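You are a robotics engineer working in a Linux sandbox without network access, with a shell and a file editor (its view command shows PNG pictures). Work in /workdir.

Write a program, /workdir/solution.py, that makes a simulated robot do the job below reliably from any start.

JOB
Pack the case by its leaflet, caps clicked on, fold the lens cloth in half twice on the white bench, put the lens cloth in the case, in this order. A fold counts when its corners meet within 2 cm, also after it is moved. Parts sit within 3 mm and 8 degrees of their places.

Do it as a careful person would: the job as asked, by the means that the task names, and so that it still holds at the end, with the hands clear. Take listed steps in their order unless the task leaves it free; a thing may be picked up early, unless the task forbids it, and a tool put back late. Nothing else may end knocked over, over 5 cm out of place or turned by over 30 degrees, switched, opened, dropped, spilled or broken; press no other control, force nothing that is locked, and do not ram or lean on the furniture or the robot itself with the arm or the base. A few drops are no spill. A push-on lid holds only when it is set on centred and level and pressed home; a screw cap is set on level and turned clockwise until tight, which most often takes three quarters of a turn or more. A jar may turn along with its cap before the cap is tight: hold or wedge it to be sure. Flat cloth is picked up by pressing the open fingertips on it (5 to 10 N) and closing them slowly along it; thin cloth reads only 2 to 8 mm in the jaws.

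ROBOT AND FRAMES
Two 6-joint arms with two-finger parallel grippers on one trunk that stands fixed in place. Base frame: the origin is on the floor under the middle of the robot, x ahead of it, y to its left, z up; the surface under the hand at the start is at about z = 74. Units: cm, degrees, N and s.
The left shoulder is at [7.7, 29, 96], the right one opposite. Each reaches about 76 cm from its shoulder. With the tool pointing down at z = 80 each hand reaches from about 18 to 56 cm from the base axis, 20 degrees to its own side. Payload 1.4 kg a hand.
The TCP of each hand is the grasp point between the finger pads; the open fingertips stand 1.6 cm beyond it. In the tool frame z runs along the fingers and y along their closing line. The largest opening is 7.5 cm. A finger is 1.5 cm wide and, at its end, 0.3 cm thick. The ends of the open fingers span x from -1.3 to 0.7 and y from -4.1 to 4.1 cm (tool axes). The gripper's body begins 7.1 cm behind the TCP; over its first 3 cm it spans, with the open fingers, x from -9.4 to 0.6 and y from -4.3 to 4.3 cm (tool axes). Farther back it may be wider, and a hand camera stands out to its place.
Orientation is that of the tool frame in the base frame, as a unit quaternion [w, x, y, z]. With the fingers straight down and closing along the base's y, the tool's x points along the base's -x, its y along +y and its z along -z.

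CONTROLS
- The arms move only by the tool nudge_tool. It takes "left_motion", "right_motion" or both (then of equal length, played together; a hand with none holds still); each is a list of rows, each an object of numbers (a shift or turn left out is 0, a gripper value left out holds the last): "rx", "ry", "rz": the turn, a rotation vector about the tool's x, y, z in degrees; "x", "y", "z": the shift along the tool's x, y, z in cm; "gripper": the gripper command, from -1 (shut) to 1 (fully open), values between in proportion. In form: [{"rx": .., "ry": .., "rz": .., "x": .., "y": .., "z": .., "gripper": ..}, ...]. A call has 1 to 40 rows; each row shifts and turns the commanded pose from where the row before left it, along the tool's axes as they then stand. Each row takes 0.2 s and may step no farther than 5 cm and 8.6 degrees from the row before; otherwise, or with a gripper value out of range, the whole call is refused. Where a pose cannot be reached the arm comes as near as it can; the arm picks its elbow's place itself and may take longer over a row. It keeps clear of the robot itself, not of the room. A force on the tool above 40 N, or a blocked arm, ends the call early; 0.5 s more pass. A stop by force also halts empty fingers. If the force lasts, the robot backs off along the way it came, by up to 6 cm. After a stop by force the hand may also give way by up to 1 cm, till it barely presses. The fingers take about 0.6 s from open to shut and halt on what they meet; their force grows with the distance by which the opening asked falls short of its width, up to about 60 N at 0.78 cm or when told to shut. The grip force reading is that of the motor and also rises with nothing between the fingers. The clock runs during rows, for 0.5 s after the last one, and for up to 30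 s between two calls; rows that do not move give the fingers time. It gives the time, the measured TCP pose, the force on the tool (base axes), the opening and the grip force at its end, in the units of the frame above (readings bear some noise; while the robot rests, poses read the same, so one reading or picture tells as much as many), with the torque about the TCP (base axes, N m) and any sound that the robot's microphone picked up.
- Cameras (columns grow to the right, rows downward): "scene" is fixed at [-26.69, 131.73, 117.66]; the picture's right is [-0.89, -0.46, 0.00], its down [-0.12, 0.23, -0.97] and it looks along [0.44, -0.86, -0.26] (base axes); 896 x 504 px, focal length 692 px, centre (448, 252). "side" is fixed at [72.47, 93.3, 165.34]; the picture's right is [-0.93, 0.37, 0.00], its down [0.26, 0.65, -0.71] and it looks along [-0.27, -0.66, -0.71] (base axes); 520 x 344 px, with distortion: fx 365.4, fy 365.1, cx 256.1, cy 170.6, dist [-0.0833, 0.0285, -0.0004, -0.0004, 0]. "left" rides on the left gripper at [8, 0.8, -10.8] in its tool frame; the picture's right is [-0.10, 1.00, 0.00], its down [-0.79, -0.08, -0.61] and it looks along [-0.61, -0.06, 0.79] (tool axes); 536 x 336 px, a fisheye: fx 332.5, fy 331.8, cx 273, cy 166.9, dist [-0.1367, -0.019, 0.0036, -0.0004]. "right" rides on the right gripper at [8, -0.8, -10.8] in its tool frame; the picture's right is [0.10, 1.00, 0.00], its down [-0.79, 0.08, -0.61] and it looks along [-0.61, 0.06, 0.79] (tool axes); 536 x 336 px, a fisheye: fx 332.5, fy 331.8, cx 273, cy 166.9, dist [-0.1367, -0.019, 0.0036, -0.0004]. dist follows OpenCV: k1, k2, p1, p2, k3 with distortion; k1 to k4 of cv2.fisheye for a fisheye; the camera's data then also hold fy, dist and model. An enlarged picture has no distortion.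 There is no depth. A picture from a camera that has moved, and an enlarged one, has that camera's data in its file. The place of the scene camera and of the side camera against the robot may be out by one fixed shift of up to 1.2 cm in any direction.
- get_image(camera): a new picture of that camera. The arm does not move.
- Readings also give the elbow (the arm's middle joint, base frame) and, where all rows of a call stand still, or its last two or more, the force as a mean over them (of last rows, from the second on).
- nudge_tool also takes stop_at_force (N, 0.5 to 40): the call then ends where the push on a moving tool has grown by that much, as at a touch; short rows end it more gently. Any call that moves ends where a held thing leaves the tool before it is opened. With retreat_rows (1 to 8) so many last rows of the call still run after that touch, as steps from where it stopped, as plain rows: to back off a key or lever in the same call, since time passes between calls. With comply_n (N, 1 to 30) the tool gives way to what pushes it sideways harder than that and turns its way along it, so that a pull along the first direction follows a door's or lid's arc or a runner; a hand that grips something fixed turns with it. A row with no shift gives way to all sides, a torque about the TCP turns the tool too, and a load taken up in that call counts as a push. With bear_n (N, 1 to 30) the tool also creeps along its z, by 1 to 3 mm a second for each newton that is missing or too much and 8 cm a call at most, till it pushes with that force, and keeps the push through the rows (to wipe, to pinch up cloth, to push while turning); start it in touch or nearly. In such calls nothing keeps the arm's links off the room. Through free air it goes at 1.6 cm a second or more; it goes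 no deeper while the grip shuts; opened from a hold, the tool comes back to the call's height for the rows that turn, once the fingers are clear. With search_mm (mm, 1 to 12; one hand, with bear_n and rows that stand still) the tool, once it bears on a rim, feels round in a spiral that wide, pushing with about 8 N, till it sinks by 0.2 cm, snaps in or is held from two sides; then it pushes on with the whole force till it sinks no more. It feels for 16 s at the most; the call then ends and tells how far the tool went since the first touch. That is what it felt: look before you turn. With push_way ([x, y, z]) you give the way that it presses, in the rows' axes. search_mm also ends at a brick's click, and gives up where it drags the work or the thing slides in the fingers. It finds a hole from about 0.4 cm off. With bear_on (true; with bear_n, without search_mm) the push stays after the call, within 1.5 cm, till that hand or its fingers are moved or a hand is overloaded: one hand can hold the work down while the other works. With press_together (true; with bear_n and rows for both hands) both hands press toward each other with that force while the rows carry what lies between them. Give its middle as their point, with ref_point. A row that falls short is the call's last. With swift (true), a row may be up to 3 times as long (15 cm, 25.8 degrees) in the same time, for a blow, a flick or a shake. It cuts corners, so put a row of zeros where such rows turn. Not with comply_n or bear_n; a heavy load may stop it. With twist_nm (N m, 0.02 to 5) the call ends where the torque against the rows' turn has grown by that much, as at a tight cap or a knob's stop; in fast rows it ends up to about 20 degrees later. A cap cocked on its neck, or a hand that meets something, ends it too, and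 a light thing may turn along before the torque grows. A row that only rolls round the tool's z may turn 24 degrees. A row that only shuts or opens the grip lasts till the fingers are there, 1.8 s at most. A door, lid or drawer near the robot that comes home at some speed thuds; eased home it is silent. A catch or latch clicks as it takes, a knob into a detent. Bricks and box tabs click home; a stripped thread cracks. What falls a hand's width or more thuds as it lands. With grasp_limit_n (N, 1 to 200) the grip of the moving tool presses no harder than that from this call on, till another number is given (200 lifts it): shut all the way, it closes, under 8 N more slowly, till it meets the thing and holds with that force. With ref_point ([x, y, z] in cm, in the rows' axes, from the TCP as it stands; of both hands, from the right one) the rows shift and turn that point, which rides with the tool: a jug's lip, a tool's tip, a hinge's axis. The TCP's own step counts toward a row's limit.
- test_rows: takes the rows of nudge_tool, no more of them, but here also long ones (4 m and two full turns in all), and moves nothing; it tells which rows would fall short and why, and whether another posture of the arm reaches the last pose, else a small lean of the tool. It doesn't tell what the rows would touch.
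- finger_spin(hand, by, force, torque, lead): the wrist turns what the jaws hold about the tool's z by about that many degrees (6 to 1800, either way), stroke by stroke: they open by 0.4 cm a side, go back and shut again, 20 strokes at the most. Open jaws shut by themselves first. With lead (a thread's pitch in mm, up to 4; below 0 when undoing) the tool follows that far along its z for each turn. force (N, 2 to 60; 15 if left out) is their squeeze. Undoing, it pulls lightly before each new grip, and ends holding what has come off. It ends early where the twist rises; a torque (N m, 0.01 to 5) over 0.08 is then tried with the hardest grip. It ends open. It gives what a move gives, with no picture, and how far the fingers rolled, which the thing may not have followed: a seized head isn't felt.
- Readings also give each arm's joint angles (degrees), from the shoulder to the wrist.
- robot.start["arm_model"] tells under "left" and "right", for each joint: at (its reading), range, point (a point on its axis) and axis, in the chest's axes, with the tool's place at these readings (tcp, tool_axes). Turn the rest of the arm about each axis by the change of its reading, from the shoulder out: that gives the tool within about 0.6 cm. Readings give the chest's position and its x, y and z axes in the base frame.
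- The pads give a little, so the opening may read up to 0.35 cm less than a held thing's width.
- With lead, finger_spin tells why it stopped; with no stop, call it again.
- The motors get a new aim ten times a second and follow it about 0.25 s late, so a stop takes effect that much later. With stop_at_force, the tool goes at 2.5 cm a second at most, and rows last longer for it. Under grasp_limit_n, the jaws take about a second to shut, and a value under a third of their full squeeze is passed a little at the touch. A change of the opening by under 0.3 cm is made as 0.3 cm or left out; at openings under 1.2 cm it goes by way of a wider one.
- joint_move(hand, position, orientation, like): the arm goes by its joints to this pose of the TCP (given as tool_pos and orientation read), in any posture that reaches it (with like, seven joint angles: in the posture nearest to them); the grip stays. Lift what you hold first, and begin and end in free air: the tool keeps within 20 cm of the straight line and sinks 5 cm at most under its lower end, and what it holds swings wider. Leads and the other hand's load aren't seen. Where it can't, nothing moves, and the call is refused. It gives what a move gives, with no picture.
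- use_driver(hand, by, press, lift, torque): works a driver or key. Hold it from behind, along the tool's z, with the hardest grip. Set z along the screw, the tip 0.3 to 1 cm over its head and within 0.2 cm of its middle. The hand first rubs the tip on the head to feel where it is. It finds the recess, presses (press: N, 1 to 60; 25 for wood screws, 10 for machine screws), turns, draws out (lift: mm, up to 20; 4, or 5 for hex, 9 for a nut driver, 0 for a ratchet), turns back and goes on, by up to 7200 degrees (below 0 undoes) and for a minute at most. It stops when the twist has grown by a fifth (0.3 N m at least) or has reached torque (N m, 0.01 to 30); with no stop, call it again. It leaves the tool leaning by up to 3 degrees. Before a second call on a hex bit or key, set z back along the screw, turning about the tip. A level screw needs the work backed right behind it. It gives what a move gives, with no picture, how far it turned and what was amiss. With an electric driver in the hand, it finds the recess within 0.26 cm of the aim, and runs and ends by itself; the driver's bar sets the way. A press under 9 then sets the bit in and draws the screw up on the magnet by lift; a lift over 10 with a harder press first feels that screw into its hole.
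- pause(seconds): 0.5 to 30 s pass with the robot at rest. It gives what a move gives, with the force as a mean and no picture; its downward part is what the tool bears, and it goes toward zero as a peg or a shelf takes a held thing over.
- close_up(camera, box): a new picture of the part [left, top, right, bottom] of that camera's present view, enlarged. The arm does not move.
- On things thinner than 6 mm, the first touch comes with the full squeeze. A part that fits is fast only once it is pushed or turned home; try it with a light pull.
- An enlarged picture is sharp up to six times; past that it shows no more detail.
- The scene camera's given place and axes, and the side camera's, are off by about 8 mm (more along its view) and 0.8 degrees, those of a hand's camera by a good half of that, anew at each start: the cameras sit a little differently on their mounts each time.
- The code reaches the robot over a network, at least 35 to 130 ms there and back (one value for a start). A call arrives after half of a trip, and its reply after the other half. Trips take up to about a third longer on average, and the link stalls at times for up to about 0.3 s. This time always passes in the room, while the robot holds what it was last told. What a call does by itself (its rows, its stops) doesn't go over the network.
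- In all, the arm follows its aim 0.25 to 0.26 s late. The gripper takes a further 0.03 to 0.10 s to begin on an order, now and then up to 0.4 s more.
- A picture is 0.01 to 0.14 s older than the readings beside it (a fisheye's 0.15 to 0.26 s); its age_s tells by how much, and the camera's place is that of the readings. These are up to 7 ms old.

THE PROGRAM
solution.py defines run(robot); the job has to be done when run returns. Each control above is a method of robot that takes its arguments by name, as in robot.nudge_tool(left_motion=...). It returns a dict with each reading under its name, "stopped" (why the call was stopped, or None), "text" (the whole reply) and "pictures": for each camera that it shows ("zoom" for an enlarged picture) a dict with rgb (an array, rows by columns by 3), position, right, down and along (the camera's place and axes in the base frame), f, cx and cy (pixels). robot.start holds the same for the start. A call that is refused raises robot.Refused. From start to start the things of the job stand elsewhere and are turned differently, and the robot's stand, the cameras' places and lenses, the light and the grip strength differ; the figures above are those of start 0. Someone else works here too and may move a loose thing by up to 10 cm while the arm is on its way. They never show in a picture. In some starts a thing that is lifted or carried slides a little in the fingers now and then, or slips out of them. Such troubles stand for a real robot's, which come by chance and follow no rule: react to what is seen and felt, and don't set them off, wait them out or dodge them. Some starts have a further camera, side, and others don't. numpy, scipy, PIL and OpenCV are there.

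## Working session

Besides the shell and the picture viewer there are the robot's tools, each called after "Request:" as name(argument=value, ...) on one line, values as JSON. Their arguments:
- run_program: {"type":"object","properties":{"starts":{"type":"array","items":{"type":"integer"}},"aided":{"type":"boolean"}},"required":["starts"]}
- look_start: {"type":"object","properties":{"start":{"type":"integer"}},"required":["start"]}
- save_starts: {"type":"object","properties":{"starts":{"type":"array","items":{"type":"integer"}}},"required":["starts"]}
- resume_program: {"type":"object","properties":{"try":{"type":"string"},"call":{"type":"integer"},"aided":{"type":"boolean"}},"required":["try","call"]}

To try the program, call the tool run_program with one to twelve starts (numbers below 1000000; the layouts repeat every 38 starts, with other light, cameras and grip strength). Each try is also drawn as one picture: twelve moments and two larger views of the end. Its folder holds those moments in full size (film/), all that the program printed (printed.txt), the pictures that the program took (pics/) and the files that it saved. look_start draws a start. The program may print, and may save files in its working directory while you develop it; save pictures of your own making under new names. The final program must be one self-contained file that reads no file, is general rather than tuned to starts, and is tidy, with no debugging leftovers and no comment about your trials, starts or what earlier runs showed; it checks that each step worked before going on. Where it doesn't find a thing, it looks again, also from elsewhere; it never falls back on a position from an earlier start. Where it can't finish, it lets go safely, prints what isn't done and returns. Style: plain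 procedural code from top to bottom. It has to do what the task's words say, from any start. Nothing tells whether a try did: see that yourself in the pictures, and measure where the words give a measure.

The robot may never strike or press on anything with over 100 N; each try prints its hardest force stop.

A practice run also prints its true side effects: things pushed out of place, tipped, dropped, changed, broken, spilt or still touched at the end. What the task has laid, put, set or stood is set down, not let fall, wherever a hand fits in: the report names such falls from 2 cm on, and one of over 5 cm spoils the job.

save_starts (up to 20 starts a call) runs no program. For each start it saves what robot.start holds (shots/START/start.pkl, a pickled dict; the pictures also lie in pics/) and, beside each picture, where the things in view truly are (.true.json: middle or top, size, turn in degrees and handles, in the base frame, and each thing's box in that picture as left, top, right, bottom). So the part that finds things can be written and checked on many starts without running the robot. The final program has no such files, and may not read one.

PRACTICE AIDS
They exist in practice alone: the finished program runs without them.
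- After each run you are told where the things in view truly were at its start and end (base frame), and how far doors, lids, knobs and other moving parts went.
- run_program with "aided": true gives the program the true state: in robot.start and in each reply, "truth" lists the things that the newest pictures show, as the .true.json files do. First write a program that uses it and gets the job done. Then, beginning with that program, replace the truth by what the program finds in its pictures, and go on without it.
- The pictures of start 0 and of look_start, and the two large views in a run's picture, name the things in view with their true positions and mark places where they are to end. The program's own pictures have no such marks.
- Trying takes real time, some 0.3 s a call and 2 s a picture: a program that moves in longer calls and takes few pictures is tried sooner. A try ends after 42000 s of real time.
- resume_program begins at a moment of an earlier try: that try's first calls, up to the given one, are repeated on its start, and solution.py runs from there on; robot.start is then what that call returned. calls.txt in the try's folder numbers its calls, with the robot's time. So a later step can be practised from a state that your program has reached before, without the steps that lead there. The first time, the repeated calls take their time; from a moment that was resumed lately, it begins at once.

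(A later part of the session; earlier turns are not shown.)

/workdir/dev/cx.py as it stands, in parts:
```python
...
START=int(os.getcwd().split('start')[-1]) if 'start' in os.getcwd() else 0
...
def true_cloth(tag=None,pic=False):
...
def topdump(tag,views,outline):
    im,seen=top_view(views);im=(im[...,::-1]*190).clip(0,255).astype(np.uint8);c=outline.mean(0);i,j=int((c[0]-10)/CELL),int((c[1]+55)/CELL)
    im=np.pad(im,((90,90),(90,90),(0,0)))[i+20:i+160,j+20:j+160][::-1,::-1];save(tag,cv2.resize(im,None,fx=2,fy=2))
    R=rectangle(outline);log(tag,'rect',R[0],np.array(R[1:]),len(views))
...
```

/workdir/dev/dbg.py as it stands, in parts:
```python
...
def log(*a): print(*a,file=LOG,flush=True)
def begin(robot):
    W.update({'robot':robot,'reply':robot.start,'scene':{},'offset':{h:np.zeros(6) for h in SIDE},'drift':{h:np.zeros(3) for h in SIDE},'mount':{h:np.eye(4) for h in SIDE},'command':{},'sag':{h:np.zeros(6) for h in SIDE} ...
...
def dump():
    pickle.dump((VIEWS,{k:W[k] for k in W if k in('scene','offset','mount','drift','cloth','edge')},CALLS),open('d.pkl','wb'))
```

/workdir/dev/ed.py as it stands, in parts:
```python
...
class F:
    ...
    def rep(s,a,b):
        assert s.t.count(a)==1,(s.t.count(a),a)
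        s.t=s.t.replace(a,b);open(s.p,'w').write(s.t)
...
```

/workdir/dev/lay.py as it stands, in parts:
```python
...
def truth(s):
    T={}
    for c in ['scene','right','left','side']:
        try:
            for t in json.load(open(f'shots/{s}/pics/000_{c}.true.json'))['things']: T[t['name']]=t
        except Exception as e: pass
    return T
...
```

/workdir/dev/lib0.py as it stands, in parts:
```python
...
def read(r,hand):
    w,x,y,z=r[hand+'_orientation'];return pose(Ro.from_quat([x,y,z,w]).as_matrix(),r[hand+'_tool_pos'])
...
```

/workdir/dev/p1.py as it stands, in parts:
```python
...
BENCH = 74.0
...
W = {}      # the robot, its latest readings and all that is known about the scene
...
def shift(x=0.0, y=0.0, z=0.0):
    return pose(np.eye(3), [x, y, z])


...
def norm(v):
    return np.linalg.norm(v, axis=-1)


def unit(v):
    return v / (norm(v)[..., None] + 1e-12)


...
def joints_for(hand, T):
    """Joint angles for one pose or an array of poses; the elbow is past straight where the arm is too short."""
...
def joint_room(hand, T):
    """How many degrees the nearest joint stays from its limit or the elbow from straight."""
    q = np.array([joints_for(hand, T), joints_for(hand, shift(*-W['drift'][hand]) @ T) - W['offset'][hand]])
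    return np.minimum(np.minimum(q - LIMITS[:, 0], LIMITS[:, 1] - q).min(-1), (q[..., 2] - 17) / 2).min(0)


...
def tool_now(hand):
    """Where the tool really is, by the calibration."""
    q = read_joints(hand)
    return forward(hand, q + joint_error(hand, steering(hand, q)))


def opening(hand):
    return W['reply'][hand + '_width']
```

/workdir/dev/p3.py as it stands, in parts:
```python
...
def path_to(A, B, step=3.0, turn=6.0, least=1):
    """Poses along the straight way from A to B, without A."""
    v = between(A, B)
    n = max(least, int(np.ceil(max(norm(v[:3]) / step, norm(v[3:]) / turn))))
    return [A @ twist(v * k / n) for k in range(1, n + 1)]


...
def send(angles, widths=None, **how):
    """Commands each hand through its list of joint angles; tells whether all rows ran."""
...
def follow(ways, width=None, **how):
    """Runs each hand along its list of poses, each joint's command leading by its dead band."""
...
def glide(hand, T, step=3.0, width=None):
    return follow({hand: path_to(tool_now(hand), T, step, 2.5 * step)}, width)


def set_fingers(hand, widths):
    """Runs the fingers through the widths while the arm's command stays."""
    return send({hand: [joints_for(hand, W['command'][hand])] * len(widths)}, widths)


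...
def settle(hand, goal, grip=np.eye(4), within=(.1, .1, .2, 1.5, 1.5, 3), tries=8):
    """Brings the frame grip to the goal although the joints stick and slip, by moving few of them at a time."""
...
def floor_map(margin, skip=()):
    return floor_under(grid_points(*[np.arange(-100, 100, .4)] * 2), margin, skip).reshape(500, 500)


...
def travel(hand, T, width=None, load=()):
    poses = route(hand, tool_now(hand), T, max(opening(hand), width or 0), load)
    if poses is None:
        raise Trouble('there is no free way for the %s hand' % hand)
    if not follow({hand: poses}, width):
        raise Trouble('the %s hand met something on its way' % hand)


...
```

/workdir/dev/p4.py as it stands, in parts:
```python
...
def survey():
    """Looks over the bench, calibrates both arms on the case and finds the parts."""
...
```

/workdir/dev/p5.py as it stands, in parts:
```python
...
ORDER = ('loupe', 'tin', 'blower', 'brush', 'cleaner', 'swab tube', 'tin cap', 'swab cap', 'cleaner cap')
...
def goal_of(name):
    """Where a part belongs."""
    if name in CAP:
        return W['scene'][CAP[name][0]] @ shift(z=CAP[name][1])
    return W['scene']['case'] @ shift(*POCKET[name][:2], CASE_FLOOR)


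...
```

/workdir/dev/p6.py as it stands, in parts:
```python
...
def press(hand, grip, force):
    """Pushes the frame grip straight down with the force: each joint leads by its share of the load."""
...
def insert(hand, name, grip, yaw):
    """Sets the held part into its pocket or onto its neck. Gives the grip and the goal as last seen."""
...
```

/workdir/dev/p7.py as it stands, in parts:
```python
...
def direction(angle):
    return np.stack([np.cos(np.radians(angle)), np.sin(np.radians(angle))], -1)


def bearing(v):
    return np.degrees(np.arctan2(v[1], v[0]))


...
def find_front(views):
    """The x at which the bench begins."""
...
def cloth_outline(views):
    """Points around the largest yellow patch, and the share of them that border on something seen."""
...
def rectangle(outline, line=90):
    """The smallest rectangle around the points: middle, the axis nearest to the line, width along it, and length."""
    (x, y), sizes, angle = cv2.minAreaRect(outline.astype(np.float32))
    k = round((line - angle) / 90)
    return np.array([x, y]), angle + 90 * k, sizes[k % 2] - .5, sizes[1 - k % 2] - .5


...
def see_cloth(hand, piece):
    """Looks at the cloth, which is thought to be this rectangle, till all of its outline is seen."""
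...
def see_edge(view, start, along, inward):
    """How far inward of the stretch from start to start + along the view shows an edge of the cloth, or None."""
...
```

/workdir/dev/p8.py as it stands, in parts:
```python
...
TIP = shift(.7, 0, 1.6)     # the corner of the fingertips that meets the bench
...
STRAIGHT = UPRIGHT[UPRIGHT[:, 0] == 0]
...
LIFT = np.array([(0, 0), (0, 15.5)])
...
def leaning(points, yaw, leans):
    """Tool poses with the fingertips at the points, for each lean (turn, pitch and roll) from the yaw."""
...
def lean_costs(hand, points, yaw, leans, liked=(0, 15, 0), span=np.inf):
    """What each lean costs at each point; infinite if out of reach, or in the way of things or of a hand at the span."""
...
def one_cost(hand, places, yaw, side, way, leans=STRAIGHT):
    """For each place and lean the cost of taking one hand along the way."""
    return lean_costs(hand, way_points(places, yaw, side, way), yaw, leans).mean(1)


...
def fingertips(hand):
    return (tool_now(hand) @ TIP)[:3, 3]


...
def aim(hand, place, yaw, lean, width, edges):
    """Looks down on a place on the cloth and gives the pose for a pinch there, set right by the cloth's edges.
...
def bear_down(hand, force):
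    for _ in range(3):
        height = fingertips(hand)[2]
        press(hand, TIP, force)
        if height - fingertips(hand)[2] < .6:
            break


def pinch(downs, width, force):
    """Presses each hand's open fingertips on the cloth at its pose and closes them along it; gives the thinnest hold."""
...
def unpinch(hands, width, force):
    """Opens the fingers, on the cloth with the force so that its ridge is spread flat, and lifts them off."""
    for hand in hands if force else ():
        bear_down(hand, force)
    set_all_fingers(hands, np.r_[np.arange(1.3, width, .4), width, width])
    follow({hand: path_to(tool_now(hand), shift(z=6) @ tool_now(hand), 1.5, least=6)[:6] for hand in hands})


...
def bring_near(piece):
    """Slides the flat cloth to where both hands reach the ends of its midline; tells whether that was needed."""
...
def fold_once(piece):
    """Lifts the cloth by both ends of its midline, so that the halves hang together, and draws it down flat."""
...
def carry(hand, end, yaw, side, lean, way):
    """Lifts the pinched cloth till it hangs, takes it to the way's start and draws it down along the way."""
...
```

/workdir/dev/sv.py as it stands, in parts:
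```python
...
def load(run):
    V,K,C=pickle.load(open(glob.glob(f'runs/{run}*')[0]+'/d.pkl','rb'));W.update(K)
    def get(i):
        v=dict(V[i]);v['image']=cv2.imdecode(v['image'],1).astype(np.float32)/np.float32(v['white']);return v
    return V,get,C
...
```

View /workdir/v/a.png

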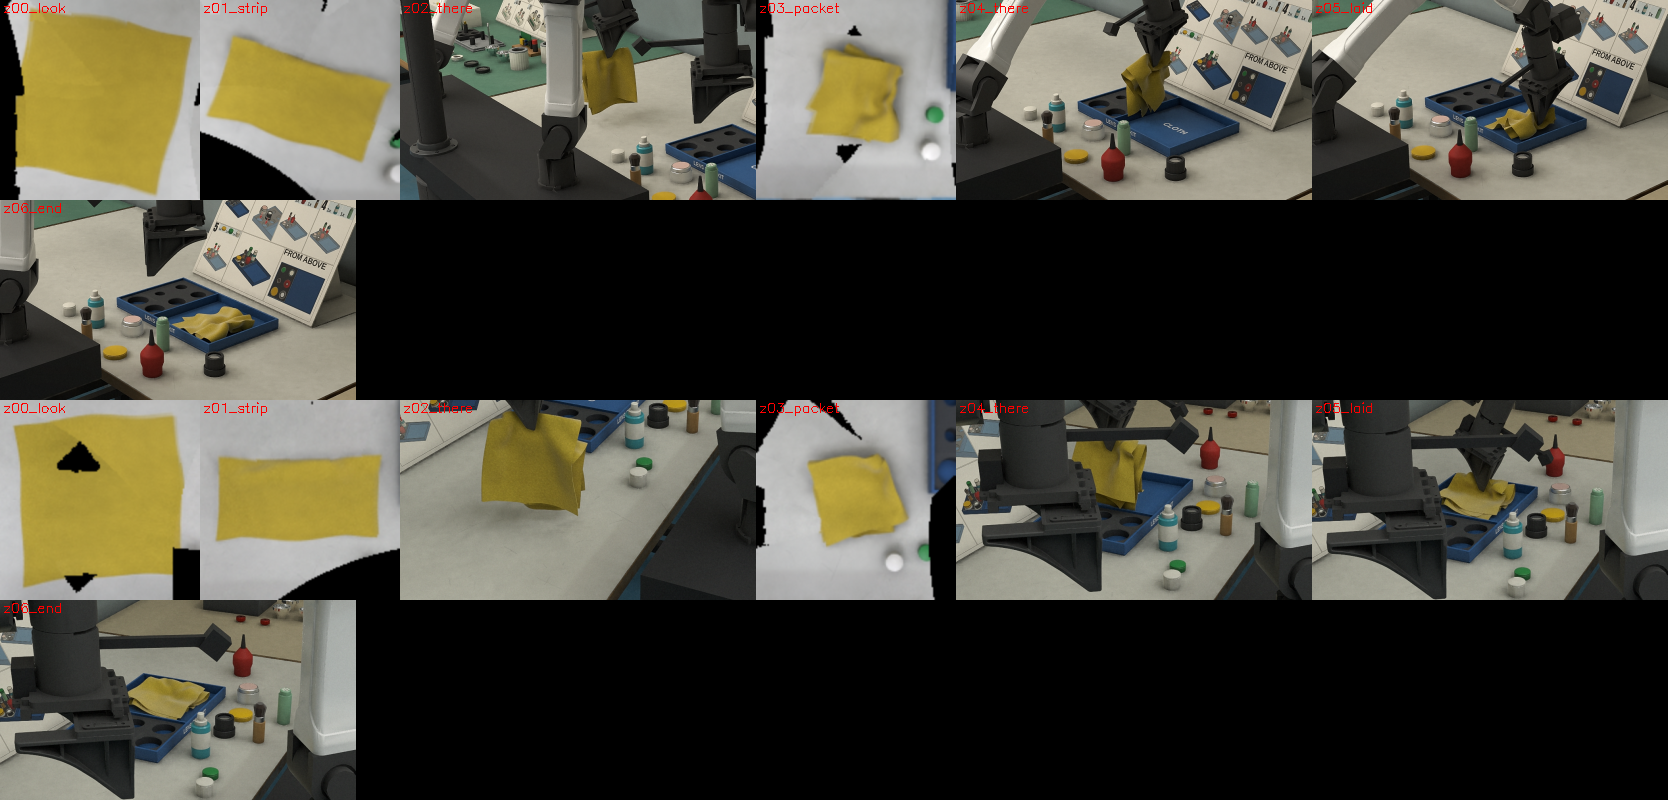

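```bash
cd /workdir/dev; cat t34.py | head -40; ls ../shots | head -3; python3 - <<'E'
import json,glob,numpy as np
np.set_printoptions(precision=2,suppress=True,linewidth=200)
for s in (0,1,5,11):
    for f in glob.glob(f'/workdir/shots/{s}/pics/*scene.true.json')+glob.glob(f'/workdir/shots/{s}/*scene.true.json'):
        d=json.load(open(f));d=d if type(d)==list else d.get('things',d)
        for t in d:
            if t['name']=='lens cloth': print(s,t)
E
```

```text
import sys;sys.path.insert(0,'dev')
exec(open('dev/off.py').read());exec(open('dev/p5.py').read()+open('dev/p6.py').read())
from lay import truth
for s in map(int,sys.argv[1:]) if sys.argv[1:] else range(38):
    reset();W['active']=None;W['scene']=scene_of(truth(s).values());out='';t0=time.time()
    for name in ORDER:
        for _ in range(3):
            goal=goal_of(name)
            try: hand,hold,y0,y1,end=plan_move(name,goal)
            except Trouble as e: out+=f' [{name} NOPLAN]';break
            W['active']=hand;over=(height_of(CAP[name][0])-CAP[name][1] if name in CAP else 1.35) if end is goal else 0
            A=shift(z=1.2)@upright(W['scene'][name],y0)@hold;B=shift(z=over+1.2)@upright(end,y1)@hold
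            P=route(hand,A,B,2*HOLD[name][0],(name,inv(hold)))
            out+=f' {hand[0]}{heading(hold)[1]:.0f}'+('' if end is goal else '*')+(f'!{W["dbg"][0]:.1f},{W["dbg"][1]:.1f}' if max(W['dbg'][:2])>.9 else '')+(':NOWAY' if P is None else f':{max(T[2,3] for T in P)-hold[2,3]-74:.0f}/{len(P)}')
            W['scene'][name]=end
            if end is goal: break
    print(s,out,round(time.time()-t0),flush=True)
0
1
10
0 {'name': 'lens cloth', 'centre': [58.3, 26.6, 74.0], 'corners': [[74.1, 14.9, 74.1], [69.6, 42.7, 74.1], [41.6, 38.7, 74.1], [46.1, 10.9, 74.1]], 'top_z': 74.2, 'own_corners': [[41.6, 38.7, 74.1], [46.1, 10.9, 74.1], [74.1, 14.9, 74.1], [69.6, 42.7, 74.1]], 'lies_open': 1.0, 'box': [198, 267, 393, 325]}
1 {'name': 'lens cloth', 'centre': [51.8, 36.0, 74.0], 'corners': [[70.5, 30.3, 74.1], [57.1, 55.0, 74.1], [31.9, 41.8, 74.1], [45.4, 17.2, 74.1]], 'top_z': 74.2, 'own_corners': [[31.9, 41.8, 74.1], [45.4, 17.2, 74.1], [70.5, 30.3, 74.1], [57.1, 55.0, 74.1]], 'lies_open': 1.0, 'box': [260, 248, 415, 284]}
5 {'name': 'lens cloth', 'centre': [47.9, 27.9, 74.0], 'corners': [[62.5, 14.7, 74.1], [60.8, 42.8, 74.1], [32.5, 41.6, 74.1], [34.2, 13.5, 74.1]], 'top_z': 74.2, 'own_corners': [[32.5, 41.6, 74.1], [34.2, 13.5, 74.1], [62.5, 14.7, 74.1], [60.8, 42.8, 74.1]], 'lies_open': 1.0, 'box': [211, 224, 423, 338]}
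11 {'name': 'lens cloth', 'centre': [51.2, 20.3, 74.0], 'corners': [[67.3, 31.7, 74.1], [39.4, 37.3, 74.1], [34.4, 9.7, 74.1], [62.2, 4.1, 74.1]], 'top_z': 74.2, 'own_corners': [[39.4, 37.3, 74.1], [34.4, 9.7, 74.1], [62.2, 4.1, 74.1], [67.3, 31.7, 74.1]], 'lies_open': 1.0, 'box': [308, 237, 398, 279]}
```

```bash
cd /workdir; cat dev/off.py; cat > dev/t42.py <<'E'
import sys;sys.path.insert(0,'dev')
exec(open('dev/off.py').read());exec(open('dev/p7.py').read())
import json,glob
from lay import truth
out=[]
for run in ('032_start11','032_start23','032_start4','032_start14'):
    V,S,C=pickle.load(open(f'runs/{run}/d.pkl','rb'));W.update(S)
    for v in V:
        if v['image'].ndim<3: v['image']=cv2.imdecode(v['image'],1).astype(np.float32)/np.float32(v['white'])
    s=int(run.split('start')[1]);c=np.array(truth(s)['lens cloth']['own_corners'])[:,:2]
    # views before the first cloth move
    vs=[v for v in V if v['hand']=='left' and v['opening']>7][:12]
    print(run,[v['n'] for v in vs])
    vs=[v for v in vs if v['n']<int(sys.argv[1])]
    ex=unit(c[2]+c[3]-c[0]-c[1]);ey=np.array([-ex[1],ex[0]]);m=c.mean(0)
    print(' corners',((c-m)@np.c_[ex,ey]).round(2).tolist())
    for k in range(4):
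        a,b=c[k],c[(k+1)%4];inward=np.array([-(b-a)[1],(b-a)[0]])/norm(b-a);row=[]
        for t in np.linspace(.03,.97,11):
            e=[see_edge(v,a+t*(b-a)-.3*unit(b-a),.6*unit(b-a),inward) for v in vs];e=[x for x in e if x is not None]
            row.append(np.median(e) if e else np.nan)
        row=np.array(row);print('  edge',k,row-np.linspace(row[0],row[-1],11))
E
python3 dev/t42.py 48
```

```text
import pickle,sys,glob,time
exec(open('/workdir/dev/p1.py').read()+open('/workdir/dev/p2.py').read().replace('    return miss / scale,','    W["dbg"]=(keep,pixels,across,scale)\n    return miss / scale,'))
from mont import mont
np.set_printoptions(precision=2,suppress=True,linewidth=180)
NAMES={'polish tin':'tin','eye loupe':'loupe','lens brush':'brush','dust blower':'blower','swab tube':'swab tube','lens cleaner':'cleaner','cleaner cap':'cleaner cap','swab cap':'swab cap','polish cap':'tin cap','blue case':'case'}
def scene_of(tr): return {NAMES[t['name']]:shift(t['centre'][0],t['centre'][1],74) for t in tr if t['name'] in NAMES}
def reset(): W.update(drift={h:np.zeros(3) for h in SIDE},offset={h:np.zeros(6) for h in SIDE},mount={h:np.eye(4) for h in SIDE},scene={})
def show(view,k=2):
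    return cv2.resize((np.clip(view['image'][...,::-1],0,1.3)/1.3)*255,None,fx=k,fy=k,interpolation=cv2.INTER_CUBIC).clip(0,255).astype(np.uint8)
def render(view,scene):
    h,w=view['image'].shape[:2];U=np.mgrid[:h,:w][::-1].reshape(2,-1).T.astype(float)
    i,c=expect(view,U,scene);c[i==-2]=(0,0,0);return i.reshape(h,w),c.reshape(h,w,3).astype(np.float32)
def overlay(view,scene,k=2):
    im=show(view,k)
    for n,T in scene.items():
        E=model_edges(n,apply(inv(T),view['camera'][:3,3]));U=project(view,apply(T,E[:,:3]))
        a=unit(project(view,apply(T,E[:,:3]+.01*E[:,3:]))-U)[:,::-1]*[1,-1]
        i,c=expect(view,np.vstack([U-.15*a,U+.15*a]),scene);c=c.reshape(2,-1,3);i=i.reshape(2,-1)
        for u in U[(norm(c[0]-c[1])>.1)&(i>-2).all(0)]:
            im[int((u[1]+.5)*k),int((u[0]+.5)*k)]=(255,0,255)
    return im
exec(open('/workdir/dev/p3.py').read()+open('/workdir/dev/p4.py').read())
def unpack(v):
    v=dict(v);v['steer']=steering(v['hand'],v['q']);v['image']=v['image'].astype(np.float32)/np.float32(v['white']);return v
032_start11 [21, 23, 25, 27, 29, 31, 33, 35, 37, 39, 41, 68]
 corners [[-14.47, 14.02], [-13.93, -14.02], [14.42, -14.03], [13.98, 14.03]]
  edge 0 [0.   2.06 2.26 2.11 1.85 1.72 1.67 1.48 1.27 0.87 0.  ]
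  edge 1 [ 0.    0.3   0.29  0.06 -0.38 -0.74 -0.89 -0.6  -0.27 -0.32  0.  ]
  edge 2 [ 0.    0.1   0.1  -0.09 -0.49 -0.73 -0.73 -0.5  -0.19 -0.01  0.  ]
  edge 3 [nan nan nan nan nan nan nan nan nan nan nan]
032_start23 [21, 23, 25, 27, 29, 31, 33, 35, 37, 64, 66, 68]
 corners [[-14.47, 14.04], [-13.93, -14.04], [14.42, -14.06], [13.98, 14.06]]
  edge 0 [0.   0.45 0.86 1.05 0.64 0.52 0.52 0.58 0.51 0.29 0.  ]
  edge 1 [ 0.    0.1   0.04 -0.19 -0.49 -0.7  -0.7  -0.46 -0.17 -0.02  0.  ]
  edge 2 [ 0.    0.1   0.08 -0.22 -0.55 -0.76 -0.6  -0.33 -0.07 -0.04  0.  ]
  edge 3 [nan nan nan nan nan nan nan nan nan nan  0.]
032_start4 [21, 23, 25, 27, 29, 31, 33, 35, 37, 39, 42, 66]
 corners [[-14.48, 14.05], [-13.89, -14.05], [14.43, -14.05], [13.94, 14.05]]
  edge 0 [0.   0.41 0.8  1.04 0.87 0.73 0.73 0.83 0.64 0.29 0.  ]
  edge 1 [ 0.    0.02 -0.06 -0.1  -0.45 -0.58 -0.51 -0.24  0.    0.13  0.  ]
  edge 2 [ 0.    0.03 -0.01 -0.27 -0.59 -0.73 -0.46 -0.35 -0.12 -0.06  0.  ]
  edge 3 [0.   0.11 0.46 0.57 0.5  0.36 0.2  0.18 0.26 0.21 0.  ]
032_start14 [21, 23, 25, 27, 29, 31, 33, 35, 37, 46, 48, 50]
 corners [[-14.43, 14.04], [-13.96, -14.04], [14.38, -14.05], [14.01, 14.05]]
  edge 0 [0.   0.45 0.87 1.01 0.9  0.65 0.7  0.73 0.59 0.29 0.  ]
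  edge 1 [ 0.    0.09  0.01  0.11 -0.45 -0.44 -0.67 -0.4  -0.14  0.02  0.  ]
  edge 2 [ 0.    0.11  0.01 -0.26 -0.62 -1.01 -0.91 -0.7  -0.49 -0.    0.  ]
  edge 3 [0.   0.18 0.51 0.61 0.48 0.64 0.66 0.24 0.71 0.21 0.  ]
```

```bash
cd /workdir/dev; cat mock.py | head -70; cat ed.py; grep -v -e '   fit' -e settle ../runs/032_start4/log.txt | cut -c1-150 | grep -e reach -e fold -e again -e F1 -e F2; grep -v -e '   fit' -e settle ../runs/032_start14/log.txt | cut -c1-150 | grep -e reach -e fold -e again -e F1 -e F2;  grep -v -e '   fit' -e settle ../runs/032_start8/log.txt | cut -c1-150 | grep -e reach -e fold -e again -e F1 -e F2
```

```text
"""kinematic stand-in for the robot, to catch crashes offline: python3 mock.py layout [file]"""
import sys,os,pickle,time,numpy as np,cv2
os.chdir('/workdir');sys.path.insert(0,'dev')
from lay import truth
M={};exec(open('dev/p1.py').read()+open('dev/p2.py').read(),M);globals().update({k:v for k,v in M.items() if k[0]!='_'})
NAMES={'polish tin':'tin','eye loupe':'loupe','lens brush':'brush','dust blower':'blower','swab tube':'swab tube','lens cleaner':'cleaner','cleaner cap':'cleaner cap','swab cap':'swab cap','polish cap':'tin cap','blue case':'case'}
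class Robot:
    class Refused(Exception): pass
    def __init__(s,lay):
        s.T=truth(lay);s.scene={NAMES[n]:shift(t['centre'][0],t['centre'][1],74) for n,t in s.T.items() if n in NAMES}
        s.cmd={h:tool([30.6,12.9*SIDE[h],95.9]) for h in SIDE};s.q={h:joints_for(h,s.cmd[h]) for h in SIDE};s.w={h:7.5 for h in SIDE};s.t=0;s.held={};s.n=0
        s.start=s.reply();s.start['truth']=list(s.T.values())
    def reply(s,text=''):
        r={'stopped':None,'text':text,'time_s':s.t}
        for h in SIDE:
            T=forward(h,s.q[h]);r.update({h+'_tool_pos':T[:3,3],h+'_orientation':np.roll(Rotation.from_matrix(T[:3,:3]).as_quat(),1),h+'_width':s.w[h],h+'_joint angles':np.insert(s.q[h],2,0),h+'_wrist_force':np.zeros(3),h+'_gripper_force':0,h+'_moment':np.zeros(3)})
        return r
    def floor(s,n,P):
        c=apply(inv(s.scene['case']),P[:3,3])
        if n+' cap' not in SHAPE and n not in POCKET:
            b={'tin cap':'tin','swab cap':'swab tube','cleaner cap':'cleaner'}[n]
            if norm(s.scene[b][:2,3]-P[:2,3])<1: return s.scene[b][2,3]+{'tin':2.4,'swab tube':5.9,'cleaner':6.0}[b]
        if (abs(c[:2])<CASE_HALF).all(): return 74+(CASE_FLOOR if n in POCKET and norm(c[:2]-POCKET[n][:2])<.3 else FOAM_TOP)
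        return 74
    def step(s,h,g=None):
        q=joints_for(h,s.cmd[h])
        if not np.isfinite(q).all(): print('MOCK unreachable',h,s.cmd[h][:3,3]);return
        d=np.array([.15,.9,.3,.45,.45,.4]);q=q-[0,-.15,0,0,0,0];s.q[h]=np.clip(np.clip(s.q[h],q-d,q+d),*LIMITS.T);T=forward(h,s.q[h])
        if h in s.held:
            n,G=s.held[h];P=T@G;f=s.floor(n,P)
            if P[2,3]<f:
                T=shift(0,0,f-P[2,3])@T;s.q[h]=joints_for(h,T)
            s.scene[n]=T@G
        z=apply(T,[.7,0,1.6])[2]
        if z<74.1: T=shift(0,0,74.1-z)@T;s.q[h]=joints_for(h,T)
        if g is not None:
            w=(g+1)*3.75;s.w[h]=max(w,.2*(z<74.5))
            for n in SHAPE:
                p=apply(inv(s.scene[n]),apply(T,[0,0,.8]));R=SHAPE[n][:,1].max()
                if norm(p[:2])<1.2 and -.3<p[2]<SHAPE[n][:,0].max()+.3 and (h not in s.held or s.held[h][0]==n):
                    if w<2*R:
                        s.w[h]=2*R-.1
                        if h not in s.held: G=inv(T)@s.scene[n];G[1,3]=0;s.held[h]=(n,G)
                    elif h in s.held: del s.held[h];P=s.scene[n];s.scene[n]=shift(P[0,3],P[1,3],s.floor(n,P))
    def nudge_tool(s,left_motion=None,right_motion=None,**k):
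        s.n+=1
        for h,rows in (('left',left_motion),('right',right_motion)):
            assert rows is None or 0<len(rows)<=40
            for r in rows or []:
                v=np.array([r.get(a,0) for a in ('x','y','z','rx','ry','rz')]);assert norm(v[:3])<=5 and norm(v[3:])<=8.6,v
                s.cmd[h]=s.cmd[h]@twist(v);s.step(h,r.get('gripper'));s.t+=.2
        s.t+=.6;return s.reply('heard: snap' if any('cap' in n and s.scene[n][2,3]<s.floor(n,s.scene[n])+.02 and s.scene[n][2,3]>76 for n,_ in s.held.values()) else '')
    def pause(s,seconds): s.t+=seconds;return s.reply()
    def joint_move(s,hand,position,orientation):
        s.cmd[hand]=pose(Rotation.from_quat(np.roll(orientation,-1)).as_matrix(),position);s.step(hand);s.t+=1;return s.reply()
    def cam(s,h):
        z=unit(np.array([-.61,-.06*SIDE[h],.79]));x=unit(np.cross([-.79,-.08*SIDE[h],-.61],z));T=forward(h,s.q[h])
        return {'tool':T,'camera':T@pose(np.array([x,np.cross(z,x),z]).T,[8,.8*SIDE[h],-10.8]),'opening':s.w[h],'f':np.array([332.5,332.5]),'centre':np.array([273,167.]),'dist':np.array([-.1367,-.019,.0036,-.0004]),'image':np.zeros((336,536,3))}
    def draw(s,v):
        v['hulls']=[ConvexHull([[x,k*(v['opening']/2+y),z] for z,xs,ys in ((1.55,(.65,-.8),(0,.3)),(-7.1,(.7,-9.4),(0,2.2))) for x in xs for y in ys]).equations for k in (1,-1)]
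        h,w=v['image'].shape[:2];U=np.mgrid[:h,:w][::-1].reshape(2,-1).T.astype(float);i,c=expect(v,U,s.scene)
        d=rays(v,U);o=v['camera'][:3,3];P=o+d*((74-o[2])/d[:,2:]);C=np.array(s.T['lens cloth']['corners'])[:,:2]
        ins=np.array([np.cross(C[j]-C[j-1],P[:,:2]-C[j-1]) for j in range(4)]);c[(i==-1)&((ins>0).all(0)|(ins<0).all(0))]=COLOUR['cloth']
        c[(i==-1)&(P[:,0]<s.scene['case'][0,3]-31)]=(.3,.6,.8);c[i==-2]=.22
        T=v['camera'];p={'rgb':cv2.GaussianBlur((c.reshape(h,w,3)*170+np.random.randn(h,w,3)*3).clip(0,255),(0,0),.7).astype(np.uint8),'position':T[:3,3],'right':T[:3,0],'down':T[:3,1],'along':T[:3,2],'f':v['f'][0],'cx':v['centre'][0],'cy':v['centre'][1]}
        if v['dist'] is not None: p.update(model='fisheye',dist=v['dist'],fy=v['f'][1])
        return p
    def get_image(s,camera): return {'pictures':{camera:s.draw(s.cam(camera))} if camera in SIDE else {camera:s.draw(s.cam('left'))},'truth':[s.T['lens cloth']]}
    def close_up(s,camera,box):
        if camera not in SIDE: return {'pictures':{'zoom':s.draw(s.cam('left'))}}
import sys
class F:
    def __init__(s,p): s.p='/workdir/dev/'+p;s.t=open(s.p).read()
    def rep(s,a,b):
        assert s.t.count(a)==1,(s.t.count(a),a)
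        s.t=s.t.replace(a,b);open(s.p,'w').write(s.t)
    def fn(s,name,new):
        a=s.t.index('def %s('%name);b=s.t.find('\n\n\n',a);b=len(s.t) if b<0 else b
        s.t=s.t[:a]+new.strip('\n')+(s.t[b:] or '\n');open(s.p,'w').write(s.t)
    def add(s,new): s.t=s.t.rstrip('\n')+'\n\n\n'+new.strip('\n')+'\n\n\n';open(s.p,'w').write(s.t)
    reach 0.2 0.15 [44.75 23.  ] 90.0
    fold [44.55 18.  ] 90.0 1.0 [ 0. 35.  0.] [ 0. 15.  0.]
   corners F1 [[32.9, 33.3], [32.3, 5.1], [32.5, 4.6], [34.1, 32.7]]
   F1 adj [ 1.3 28.2  0.5 28.1] diag 28.7 27.7 mean [32.9 18.9 74.1]
    again 0.11 left 357.17 [ 0. 15.  0.] [35.75  9.28] 0.0 1.0
   corners F2 [[29.9, 20.8], [30.5, 18.0], [32.7, 22.5], [31.4, 20.6]]
   F2 adj [1.5 2.9 5.  2.3] diag 3.3 2.8 mean [31.1 20.5 74.1]
   ! 105 None right hand out of reach, approached as far as the arm can: row 1 (row 1: the arm can't take that pose from this posture; short by 0.0 cm
    reach inf 0.46 [52.5 23. ] 80.0
    reach 0.53 0.33 [51. 23.] 80.0
    fold [49.29 24.  ] 90.0 1.0 [-12.  35.   0.] [ 0. 15.  0.]
   corners F1 [[37.8, 38.3], [37.2, 10.1], [37.6, 10.1], [39.0, 38.2]]
   F1 adj [ 1.2 28.2  0.4 28.1] diag 28.2 28.2 mean [37.9 24.2 74.1]
    again 0.47 left 358.21 [ 0. 15.  0.] [43.5  12.32] 0.0 1.0
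   corners F2 [[37.1, 24.2], [37.2, 19.9], [39.2, 25.2], [38.5, 23.9]]
   F2 adj [1.4 4.3 5.7 1.5] diag 2.3 4.2 mean [38.  23.3 74.1]
    reach inf 0.75 [44.5 29. ] 90.0
    reach 1.0 0.4 [44.5 29. ] 90.0
    reach 0.3 0.29 [43. 29.] 90.0
    fold [42.17 26.  ] 90.0 1.0 [ 0. 35.  0.] [0. 5. 0.]
   corners F1 [[29.9, 40.0], [30.9, 11.9], [31.4, 11.6], [30.8, 39.8]]
   F1 adj [ 0.9 28.1  0.6 28.2] diag 28.4 27.9 mean [30.7 25.8 74.1]
    again 0.5 left 360.7 [ 0. 15.  0.] [38.5  15.32] 0.0 1.0
   corners F2 [[31.5, 27.4], [32.4, 23.5], [34.1, 28.9], [32.8, 27.2]]
   F2 adj [1.3 4.  5.7 2.1] diag 3.0 3.7 mean [32.7 26.8 74.1]
```

```bash
cd /workdir/dev; cat > x12.py <<'E'
LAY = np.array([(23, 14.5), (18, 11.2), (11, 9), (5, 5.5), (0, 1.2)])
FR={}
def note(tag):
    if type(tag)==tuple or 'u' not in FR: return
    uv(tag,tag=='there' and not FR.get('re'))
def vary(down): return down
def uv(tag,pic=False):
    r=true_cloth(tag if pic else None,pic);c=r[:,:2]-r[:,:2].mean(0);d=norm(r[:,None]-r[None])
    log(f'{tag:8s} u',(c@FR['u']).round(1),'v',(c@FR['v']).round(1),'z',(r[:,2]-74).round(1),'max',d.max().round(1),'w',opening('left'));return r
def packet(P,tag):
    o,views=see_cloth('left',P);Q=rectangle(o,P[1]);topdump(tag,views,o)
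    return P if os.getcwd().startswith('/tmp/mock') else Q
def shove(hand,start,way,dist):
    yaw=(bearing(way)+90+180)%180-180+(0 if abs(way[0])>.7 else 180*(bearing(way)%180>90) if 0 else 0)
    yaw=min([bearing(way)+90,bearing(way)-90,bearing(way)+270],key=lambda y:abs(y+40))
    pts=np.c_[start+np.outer([0,dist],way),[BENCH]*2]
    lean=STRAIGHT[lean_costs(hand,pts,yaw,STRAIGHT,(0,5,0)).mean(0).argmin()]
    A,B=leaning(pts,yaw,lean)[:,0]
    travel(hand,shift(z=3)@A,0.0);glide(hand,shift(z=.6)@A,1);settle(hand,shift(z=.6)@A,within=(.3,.3,.4,2,2,5));glide(hand,shift(z=-.2)@A,.4);bear_down(hand,1.5)
    z=fingertips(hand)[2]-BENCH
    follow({hand:path_to(tool_now(hand),shift(z=z-.1)@B,.4)});log('   shove',round(z,2),(fingertips(hand)[:2]-start)@way,fingertips(hand)[2]-BENCH)
    glide(hand,shift(*-way*1.0,3)@tool_now(hand),1)
def asym(hand,down,width,force,towards):
    glide(hand,shift(z=.8)@down,1.5);settle(hand,shift(z=.8)@down,within=(.2,.2,.4,.7,.7,3));glide(hand,shift(z=-.2)@down,.4);bear_down(hand,force);W['squeeze'][hand]=200
    ws=np.r_[np.arange(width,1.2,-.35),0,0];C=W['command'][hand];done=np.r_[0,0,np.minimum((width-np.maximum(ws,.6))/2,9)]
    p0=fingertips(hand)
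    send({hand:[joints_for(hand,shift(*towards*k)@C) for k in done]},np.r_[width,width,ws]);log('   moved',(fingertips(hand)-p0)[:2]@towards,'of',done[-1]);press(hand,TIP,0)
def run(robot):
    begin(robot);h='left'
    try:
        d,wd,R=VAR[START]
        log('VAR',d,wd,R)
        views=survey();o,whole=cloth_outline(views);W['front']=find_front(views)
        if os.getcwd().startswith('/tmp/mock'):
            for n in ORDER: W['scene'][n]=goal_of(n)
        W['floor']=floor_map(1.5);P=rectangle(o)
        for attempt in range(4):
            o,views=see_cloth('left',P);P=rectangle(o)
            if attempt==3 or not bring_near(P): break
        P=fold_once(P);Q=packet(P,'strip');dump();log('call',len(CALLS))
        middle,line,width,length=Q;c=true_cloth()
        yaw=line if (c[:,:2].mean(0)-middle)@direction(line)<0 else line-180
        FR.update(u=direction(yaw+90),v=-direction(yaw));c=c[:,:2]-middle;log('strip u',(c@FR['u']).round(1),'v',(c@FR['v']).round(1),'yaw',round(yaw))
        place=middle-(width/2-.5-d)*direction(yaw);end=place-5*direction(yaw+90)
        lean=STRAIGHT[one_cost(h,end,yaw,1,LAY)[0].argmin()];log('lean',lean)
        down=aim(h,place,yaw,lean,wd,((0,width-.5-d),(90,length/2),(-90,length/2)))
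        pinch({h:down},wd,10);uv('pinched');carry(h,end,yaw,1,lean,LAY);uv('laid');unpinch([h],3.5,0);uv('rel')
        P=(middle-5*direction(yaw+90)+4.8*direction(yaw+90),yaw,width,length/2);Q=packet(P,'packet')
        c=true_cloth()[:,:2];u,v=FR['u'],FR['v']
        shove(h,u*((c@u).mean()-2.5)+v*((c@v).max()+1.5),-v,1.5+np.ptp(c@v)+.8);c=uv('push v')[:,:2]
        shove(h,v*((c@v).mean()-2.5)+u*((c@u).max()+1.5),-u,1.5+np.ptp(c@u)+.8);uv('push u')
        FR['re']=1;set_fingers(h,[7.5]*3)
        for k in range(2):
            Q=packet(Q,'before');middle,line,width,length=Q;u=direction(line+90);FR.update(u=u,v=-direction(line));edge=middle-length/2*u-1.0*direction(line)
            lean=STRAIGHT[one_cost(h,edge,line,1,LIFT)[0].argmin()]
            if R<4:
                inset,w={1:(2.9,5),2:(2.3,6),3:(1.0,4)}[R]
                down=aim(h,edge+inset*u,line,lean,w,((-90,inset),))
                if R==1: pinch({h:down},w,10)
                else: asym(h,down,w,8,u)
            else:
                at=aim(h,edge,line,lean,3,((-90,0),))@TIP;edge=at[:2,3]
                def P_(s,z): return leaning(np.r_[edge+s*u,BENCH+z],line,(0,5,55))[0]@shift(0,1.5+.3,0)
                log('room',joint_room(h,P_(0,0)),P_(0,0)[:3,3]-np.r_[edge,BENCH]);travel(h,P_(-1.5,3),3);glide(h,P_(-1.5,.6),1);settle(h,P_(-1.5,.6),within=(.3,.3,.3,2,2,5));glide(h,P_(-1.5,-.2),.4);press(h,TIP,2)
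                follow({h:path_to(tool_now(h),P_(3.5,-.2),.4)});W['squeeze'][h]=200;set_fingers(h,[2,1.2,0,0]);press(h,TIP,0)
                glide(h,leaning(np.r_[edge+4*u,BENCH+6],line,lean)[0],1)
            uv('regrasp',k==0)
            if opening(h)<.08: break
            carry(h,edge+2.5*u,line,1,lean,LAY);uv('laid')
            unpinch([h],*((5,5) if R<3 else (3.5,0)));uv('rel')
        packet(Q,'end')
    except Exception: log(traceback.format_exc());print('FAILED',traceback.format_exc()[-100:])
    dump()
VAR={0:(3,6,4),5:(3,6,1),11:(3,7,2),4:(4.5,6,3),14:(4.5,7,4),8:(3,6,2),23:(2,6,4),43:(2,7,1),49:(4.5,6,2),52:(3,7,3),46:(2,6,3),61:(3,7,4),80:(4.5,7,1)}
E
./mk.sh p1.py p2.py p3.py p4.py p5.py p6.py p7.py p8.py dbg.py cx.py x12.py; timeout 550 python3 mock.py 23 | tail -5; grep -v -e '   fit' -e settle /tmp/mock/log.txt | cut -c1-170 | tail -32
```

```text
FAILED uble('there is no free way for the %s hand' % hand)
Trouble: there is no free way for the left hand

MOCK 23 done 46 calls 148 s sim 37 s real
VAR 3 6 4
strip rect [50.63 27.88] [74.29 27.85 27.8 ] 4
call 73
strip u [-28.2  -0.1   0.6 -27.5] v [-8.8 -8.9 19.4 19.6] yaw 165
lean [0. 5. 0.]
Traceback (most recent call last):
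  File "/workdir/solution.py", line 1717, in run
    down=aim(h,place,yaw,lean,wd,((0,width-.5-d),(90,length/2),(-90,length/2)))
  File "/workdir/solution.py", line 1412, in aim
    travel(hand, shift(z=7) @ down, width)
    ~~~~~~^^^^^^^^^^^^^^^^^^^^^^^^^^^^^^^^
  File "/workdir/solution.py", line 681, in travel
    raise Trouble('there is no free way for the %s hand' % hand)
Trouble: there is no free way for the left hand
```

```bash
cd /workdir/dev; python3 - <<'E'
from ed import F
f=F('x12.py')
f.rep("        FR.update(u=direction(yaw+90),v=-direction(yaw));c=","        if os.getcwd().startswith('/tmp/mock'): yaw=line-180\n        FR.update(u=direction(yaw+90),v=-direction(yaw));c=")
E
./mk.sh p1.py p2.py p3.py p4.py p5.py p6.py p7.py p8.py dbg.py cx.py x12.py; timeout 550 python3 mock.py 23 | tail -5; grep -v -e '   fit' -e settle /tmp/mock/log.txt | cut -c1-170 | tail -32;  timeout 550 python3 mock.py 11 | tail -5; grep -v -e '   fit' -e settle /tmp/mock/log.txt | cut -c1-170 | tail -12
```

```text
FAILED uble('there is no free way for the %s hand' % hand)
Trouble: there is no free way for the left hand

MOCK 23 done 82 calls 253 s sim 43 s real
VAR 3 6 4
strip rect [50.64 27.87] [74.22 27.83 27.87] 4
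call 73
strip u [28.2  0.1 -0.6 27.5] v [  8.8   8.9 -19.4 -19.6] yaw -15
lean [ 0. 15.  0.]
pinched  u [ 14.4 -13.7 -14.4  13.7] v [ 14.1  14.3 -14.1 -14.3] z [0.1 0.1 0.1 0.1] max 40.3 w 0.2
up       u [ 14.4 -13.7 -14.4  13.7] v [ 14.1  14.3 -14.1 -14.3] z [0.1 0.1 0.1 0.1] max 40.3 w 0.2
there [[40.8, 45.5, 74.1], [33.4, 18.4, 74.1], [60.6, 10.4, 74.1], [68.1, 37.5, 74.1]] open 1.0 top 74.2 gaps [28.4 28.1 28.4 28.1]
there    u [ 14.4 -13.7 -14.4  13.7] v [ 14.1  14.3 -14.1 -14.3] z [0.1 0.1 0.1 0.1] max 40.3 w 0.2
laid     u [ 14.4 -13.7 -14.4  13.7] v [ 14.1  14.3 -14.1 -14.3] z [0.1 0.1 0.1 0.1] max 40.3 w 0.2
rel      u [ 14.4 -13.7 -14.4  13.7] v [ 14.1  14.3 -14.1 -14.3] z [0.1 0.1 0.1 0.1] max 40.3 w 3.5
packet rect [50.59 27.74] [74.05 27.14 27.97] 4
   shove -0.01 23.78435711509105 0.5292570767806524
push v   u [ 14.4 -13.7 -14.4  13.7] v [ 14.1  14.3 -14.1 -14.3] z [0.1 0.1 0.1 0.1] max 40.3 w 0.0
   shove 0.02 31.02767669047596 0.013140718080279612
push u   u [ 14.4 -13.7 -14.4  13.7] v [ 14.1  14.3 -14.1 -14.3] z [0.1 0.1 0.1 0.1] max 40.3 w 0.0
before rect [50.59 27.74] [74.05 27.14 27.97] 4
room -2.5965404123839306 [ 0.46 -0.46  2.42]
Traceback (most recent call last):
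  File "/workdir/solution.py", line 1736, in run
  File "/workdir/solution.py", line 681, in travel
    raise Trouble('there is no free way for the %s hand' % hand)
Trouble: there is no free way for the left hand

MOCK 11 done 138 calls 396 s sim 55 s real
up       u [ 13.1 -14.9 -13.1  14.9] v [ 15.3  13.  -15.3 -13.1] z [0.1 0.1 0.1 0.1] max 40.3 w 0.2
there    u [ 13.1 -14.9 -13.1  14.9] v [ 15.3  13.  -15.3 -13.1] z [0.1 0.1 0.1 0.1] max 40.3 w 0.2
laid     u [ 13.1 -14.9 -13.1  14.9] v [ 15.3  13.  -15.3 -13.1] z [0.1 0.1 0.1 0.1] max 40.3 w 0.2
rel      u [ 13.1 -14.9 -13.1  14.9] v [ 15.3  13.  -15.3 -13.1] z [0.1 0.1 0.1 0.1] max 40.3 w 3.5
before rect [49.69 18.39] [79.56 21.58 27.72] 4
room -69.69815618211642 [ 0.46 -0.46  2.42]
regrasp  u [ 13.1 -14.9 -13.1  14.9] v [ 15.3  13.  -15.3 -13.1] z [0.1 0.1 0.1 0.1] max 40.3 w 0.2
up       u [ 13.1 -14.9 -13.1  14.9] v [ 15.3  13.  -15.3 -13.1] z [0.1 0.1 0.1 0.1] max 40.3 w 0.2
there    u [ 13.1 -14.9 -13.1  14.9] v [ 15.3  13.  -15.3 -13.1] z [0.1 0.1 0.1 0.1] max 40.3 w 0.2
laid     u [ 13.1 -14.9 -13.1  14.9] v [ 15.3  13.  -15.3 -13.1] z [0.1 0.1 0.1 0.1] max 40.3 w 0.2
rel      u [ 13.1 -14.9 -13.1  14.9] v [ 15.3  13.  -15.3 -13.1] z [0.1 0.1 0.1 0.1] max 40.3 w 3.5
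end rect [49.67 18.51] [79.18 21.64 27.77] 4
```

```bash
cd /workdir/dev; python3 - <<'E'
from ed import F
f=F('x12.py')
f.rep("log('VAR',d,wd,R)","log('VAR',d,wd,R);sd=-1 if R==4 else 1")
f.rep("FR.update(u=direction(yaw+90),v=-direction(yaw));c=","FR.update(u=sd*direction(yaw+90),v=-direction(yaw));c=")
f.rep("end=place-5*direction(yaw+90)","end=place-(5 if sd>0 else 8)*FR['u']")
f.rep("one_cost(h,end,yaw,1,LAY)","one_cost(h,end,yaw,sd,LAY)")
f.rep("carry(h,end,yaw,1,lean,LAY)","carry(h,end,yaw,sd,lean,LAY)")
f.rep("u=direction(line+90);FR","u=sd*direction(line+90);FR")
f.rep("((-90,0),))@TIP","((-90*sd,0),))@TIP")
f.rep("(0,5,55))[0]@shift(0,1.5+.3,0)","(0,5,55*sd))[0]@shift(0,1.8*sd,0)")
f.rep("carry(h,edge+2.5*u,line,1,lean,LAY)","carry(h,edge+2.5*u,line,sd,lean,LAY)")
E
./mk.sh p1.py p2.py p3.py p4.py p5.py p6.py p7.py p8.py dbg.py cx.py x12.py; timeout 550 python3 mock.py 23 | tail -5; grep -v -e '   fit' -e settle /tmp/mock/log.txt | cut -c1-170 | tail -12
```

```text
MOCK 23 done 93 calls 277 s sim 54 s real
laid     u [-14.4  13.7  14.4 -13.7] v [ 14.1  14.3 -14.1 -14.3] z [0.1 0.1 0.1 0.1] max 40.3 w 0.2
rel      u [-14.4  13.7  14.4 -13.7] v [ 14.1  14.3 -14.1 -14.3] z [0.1 0.1 0.1 0.1] max 40.3 w 3.5
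packet rect [50.55 27.63] [74.05 26.9  27.97] 4
   shove 0.01 23.25610226116875 0.5574867362557683
push v   u [-14.4  13.7  14.4 -13.7] v [ 14.1  14.3 -14.1 -14.3] z [0.1 0.1 0.1 0.1] max 40.3 w 0.0
   shove 0.02 31.057597447973826 0.02912231800139864
push u   u [-14.4  13.7  14.4 -13.7] v [ 14.1  14.3 -14.1 -14.3] z [0.1 0.1 0.1 0.1] max 40.3 w 0.0
before rect [50.59 27.74] [74.05 27.14 27.97] 4
room 23.78472076302596 [0.62 0.17 2.42]
regrasp [[40.8, 45.5, 74.1], [33.4, 18.4, 74.1], [60.6, 10.4, 74.1], [68.1, 37.5, 74.1]] open 1.0 top 74.2 gaps [28.4 28.1 28.4 28.1]
regrasp  u [-14.4  13.7  14.4 -13.7] v [ 14.1  14.3 -14.1 -14.3] z [0.1 0.1 0.1 0.1] max 40.3 w 0.0
end rect [50.59 27.74] [74.05 27.14 27.97] 4
```

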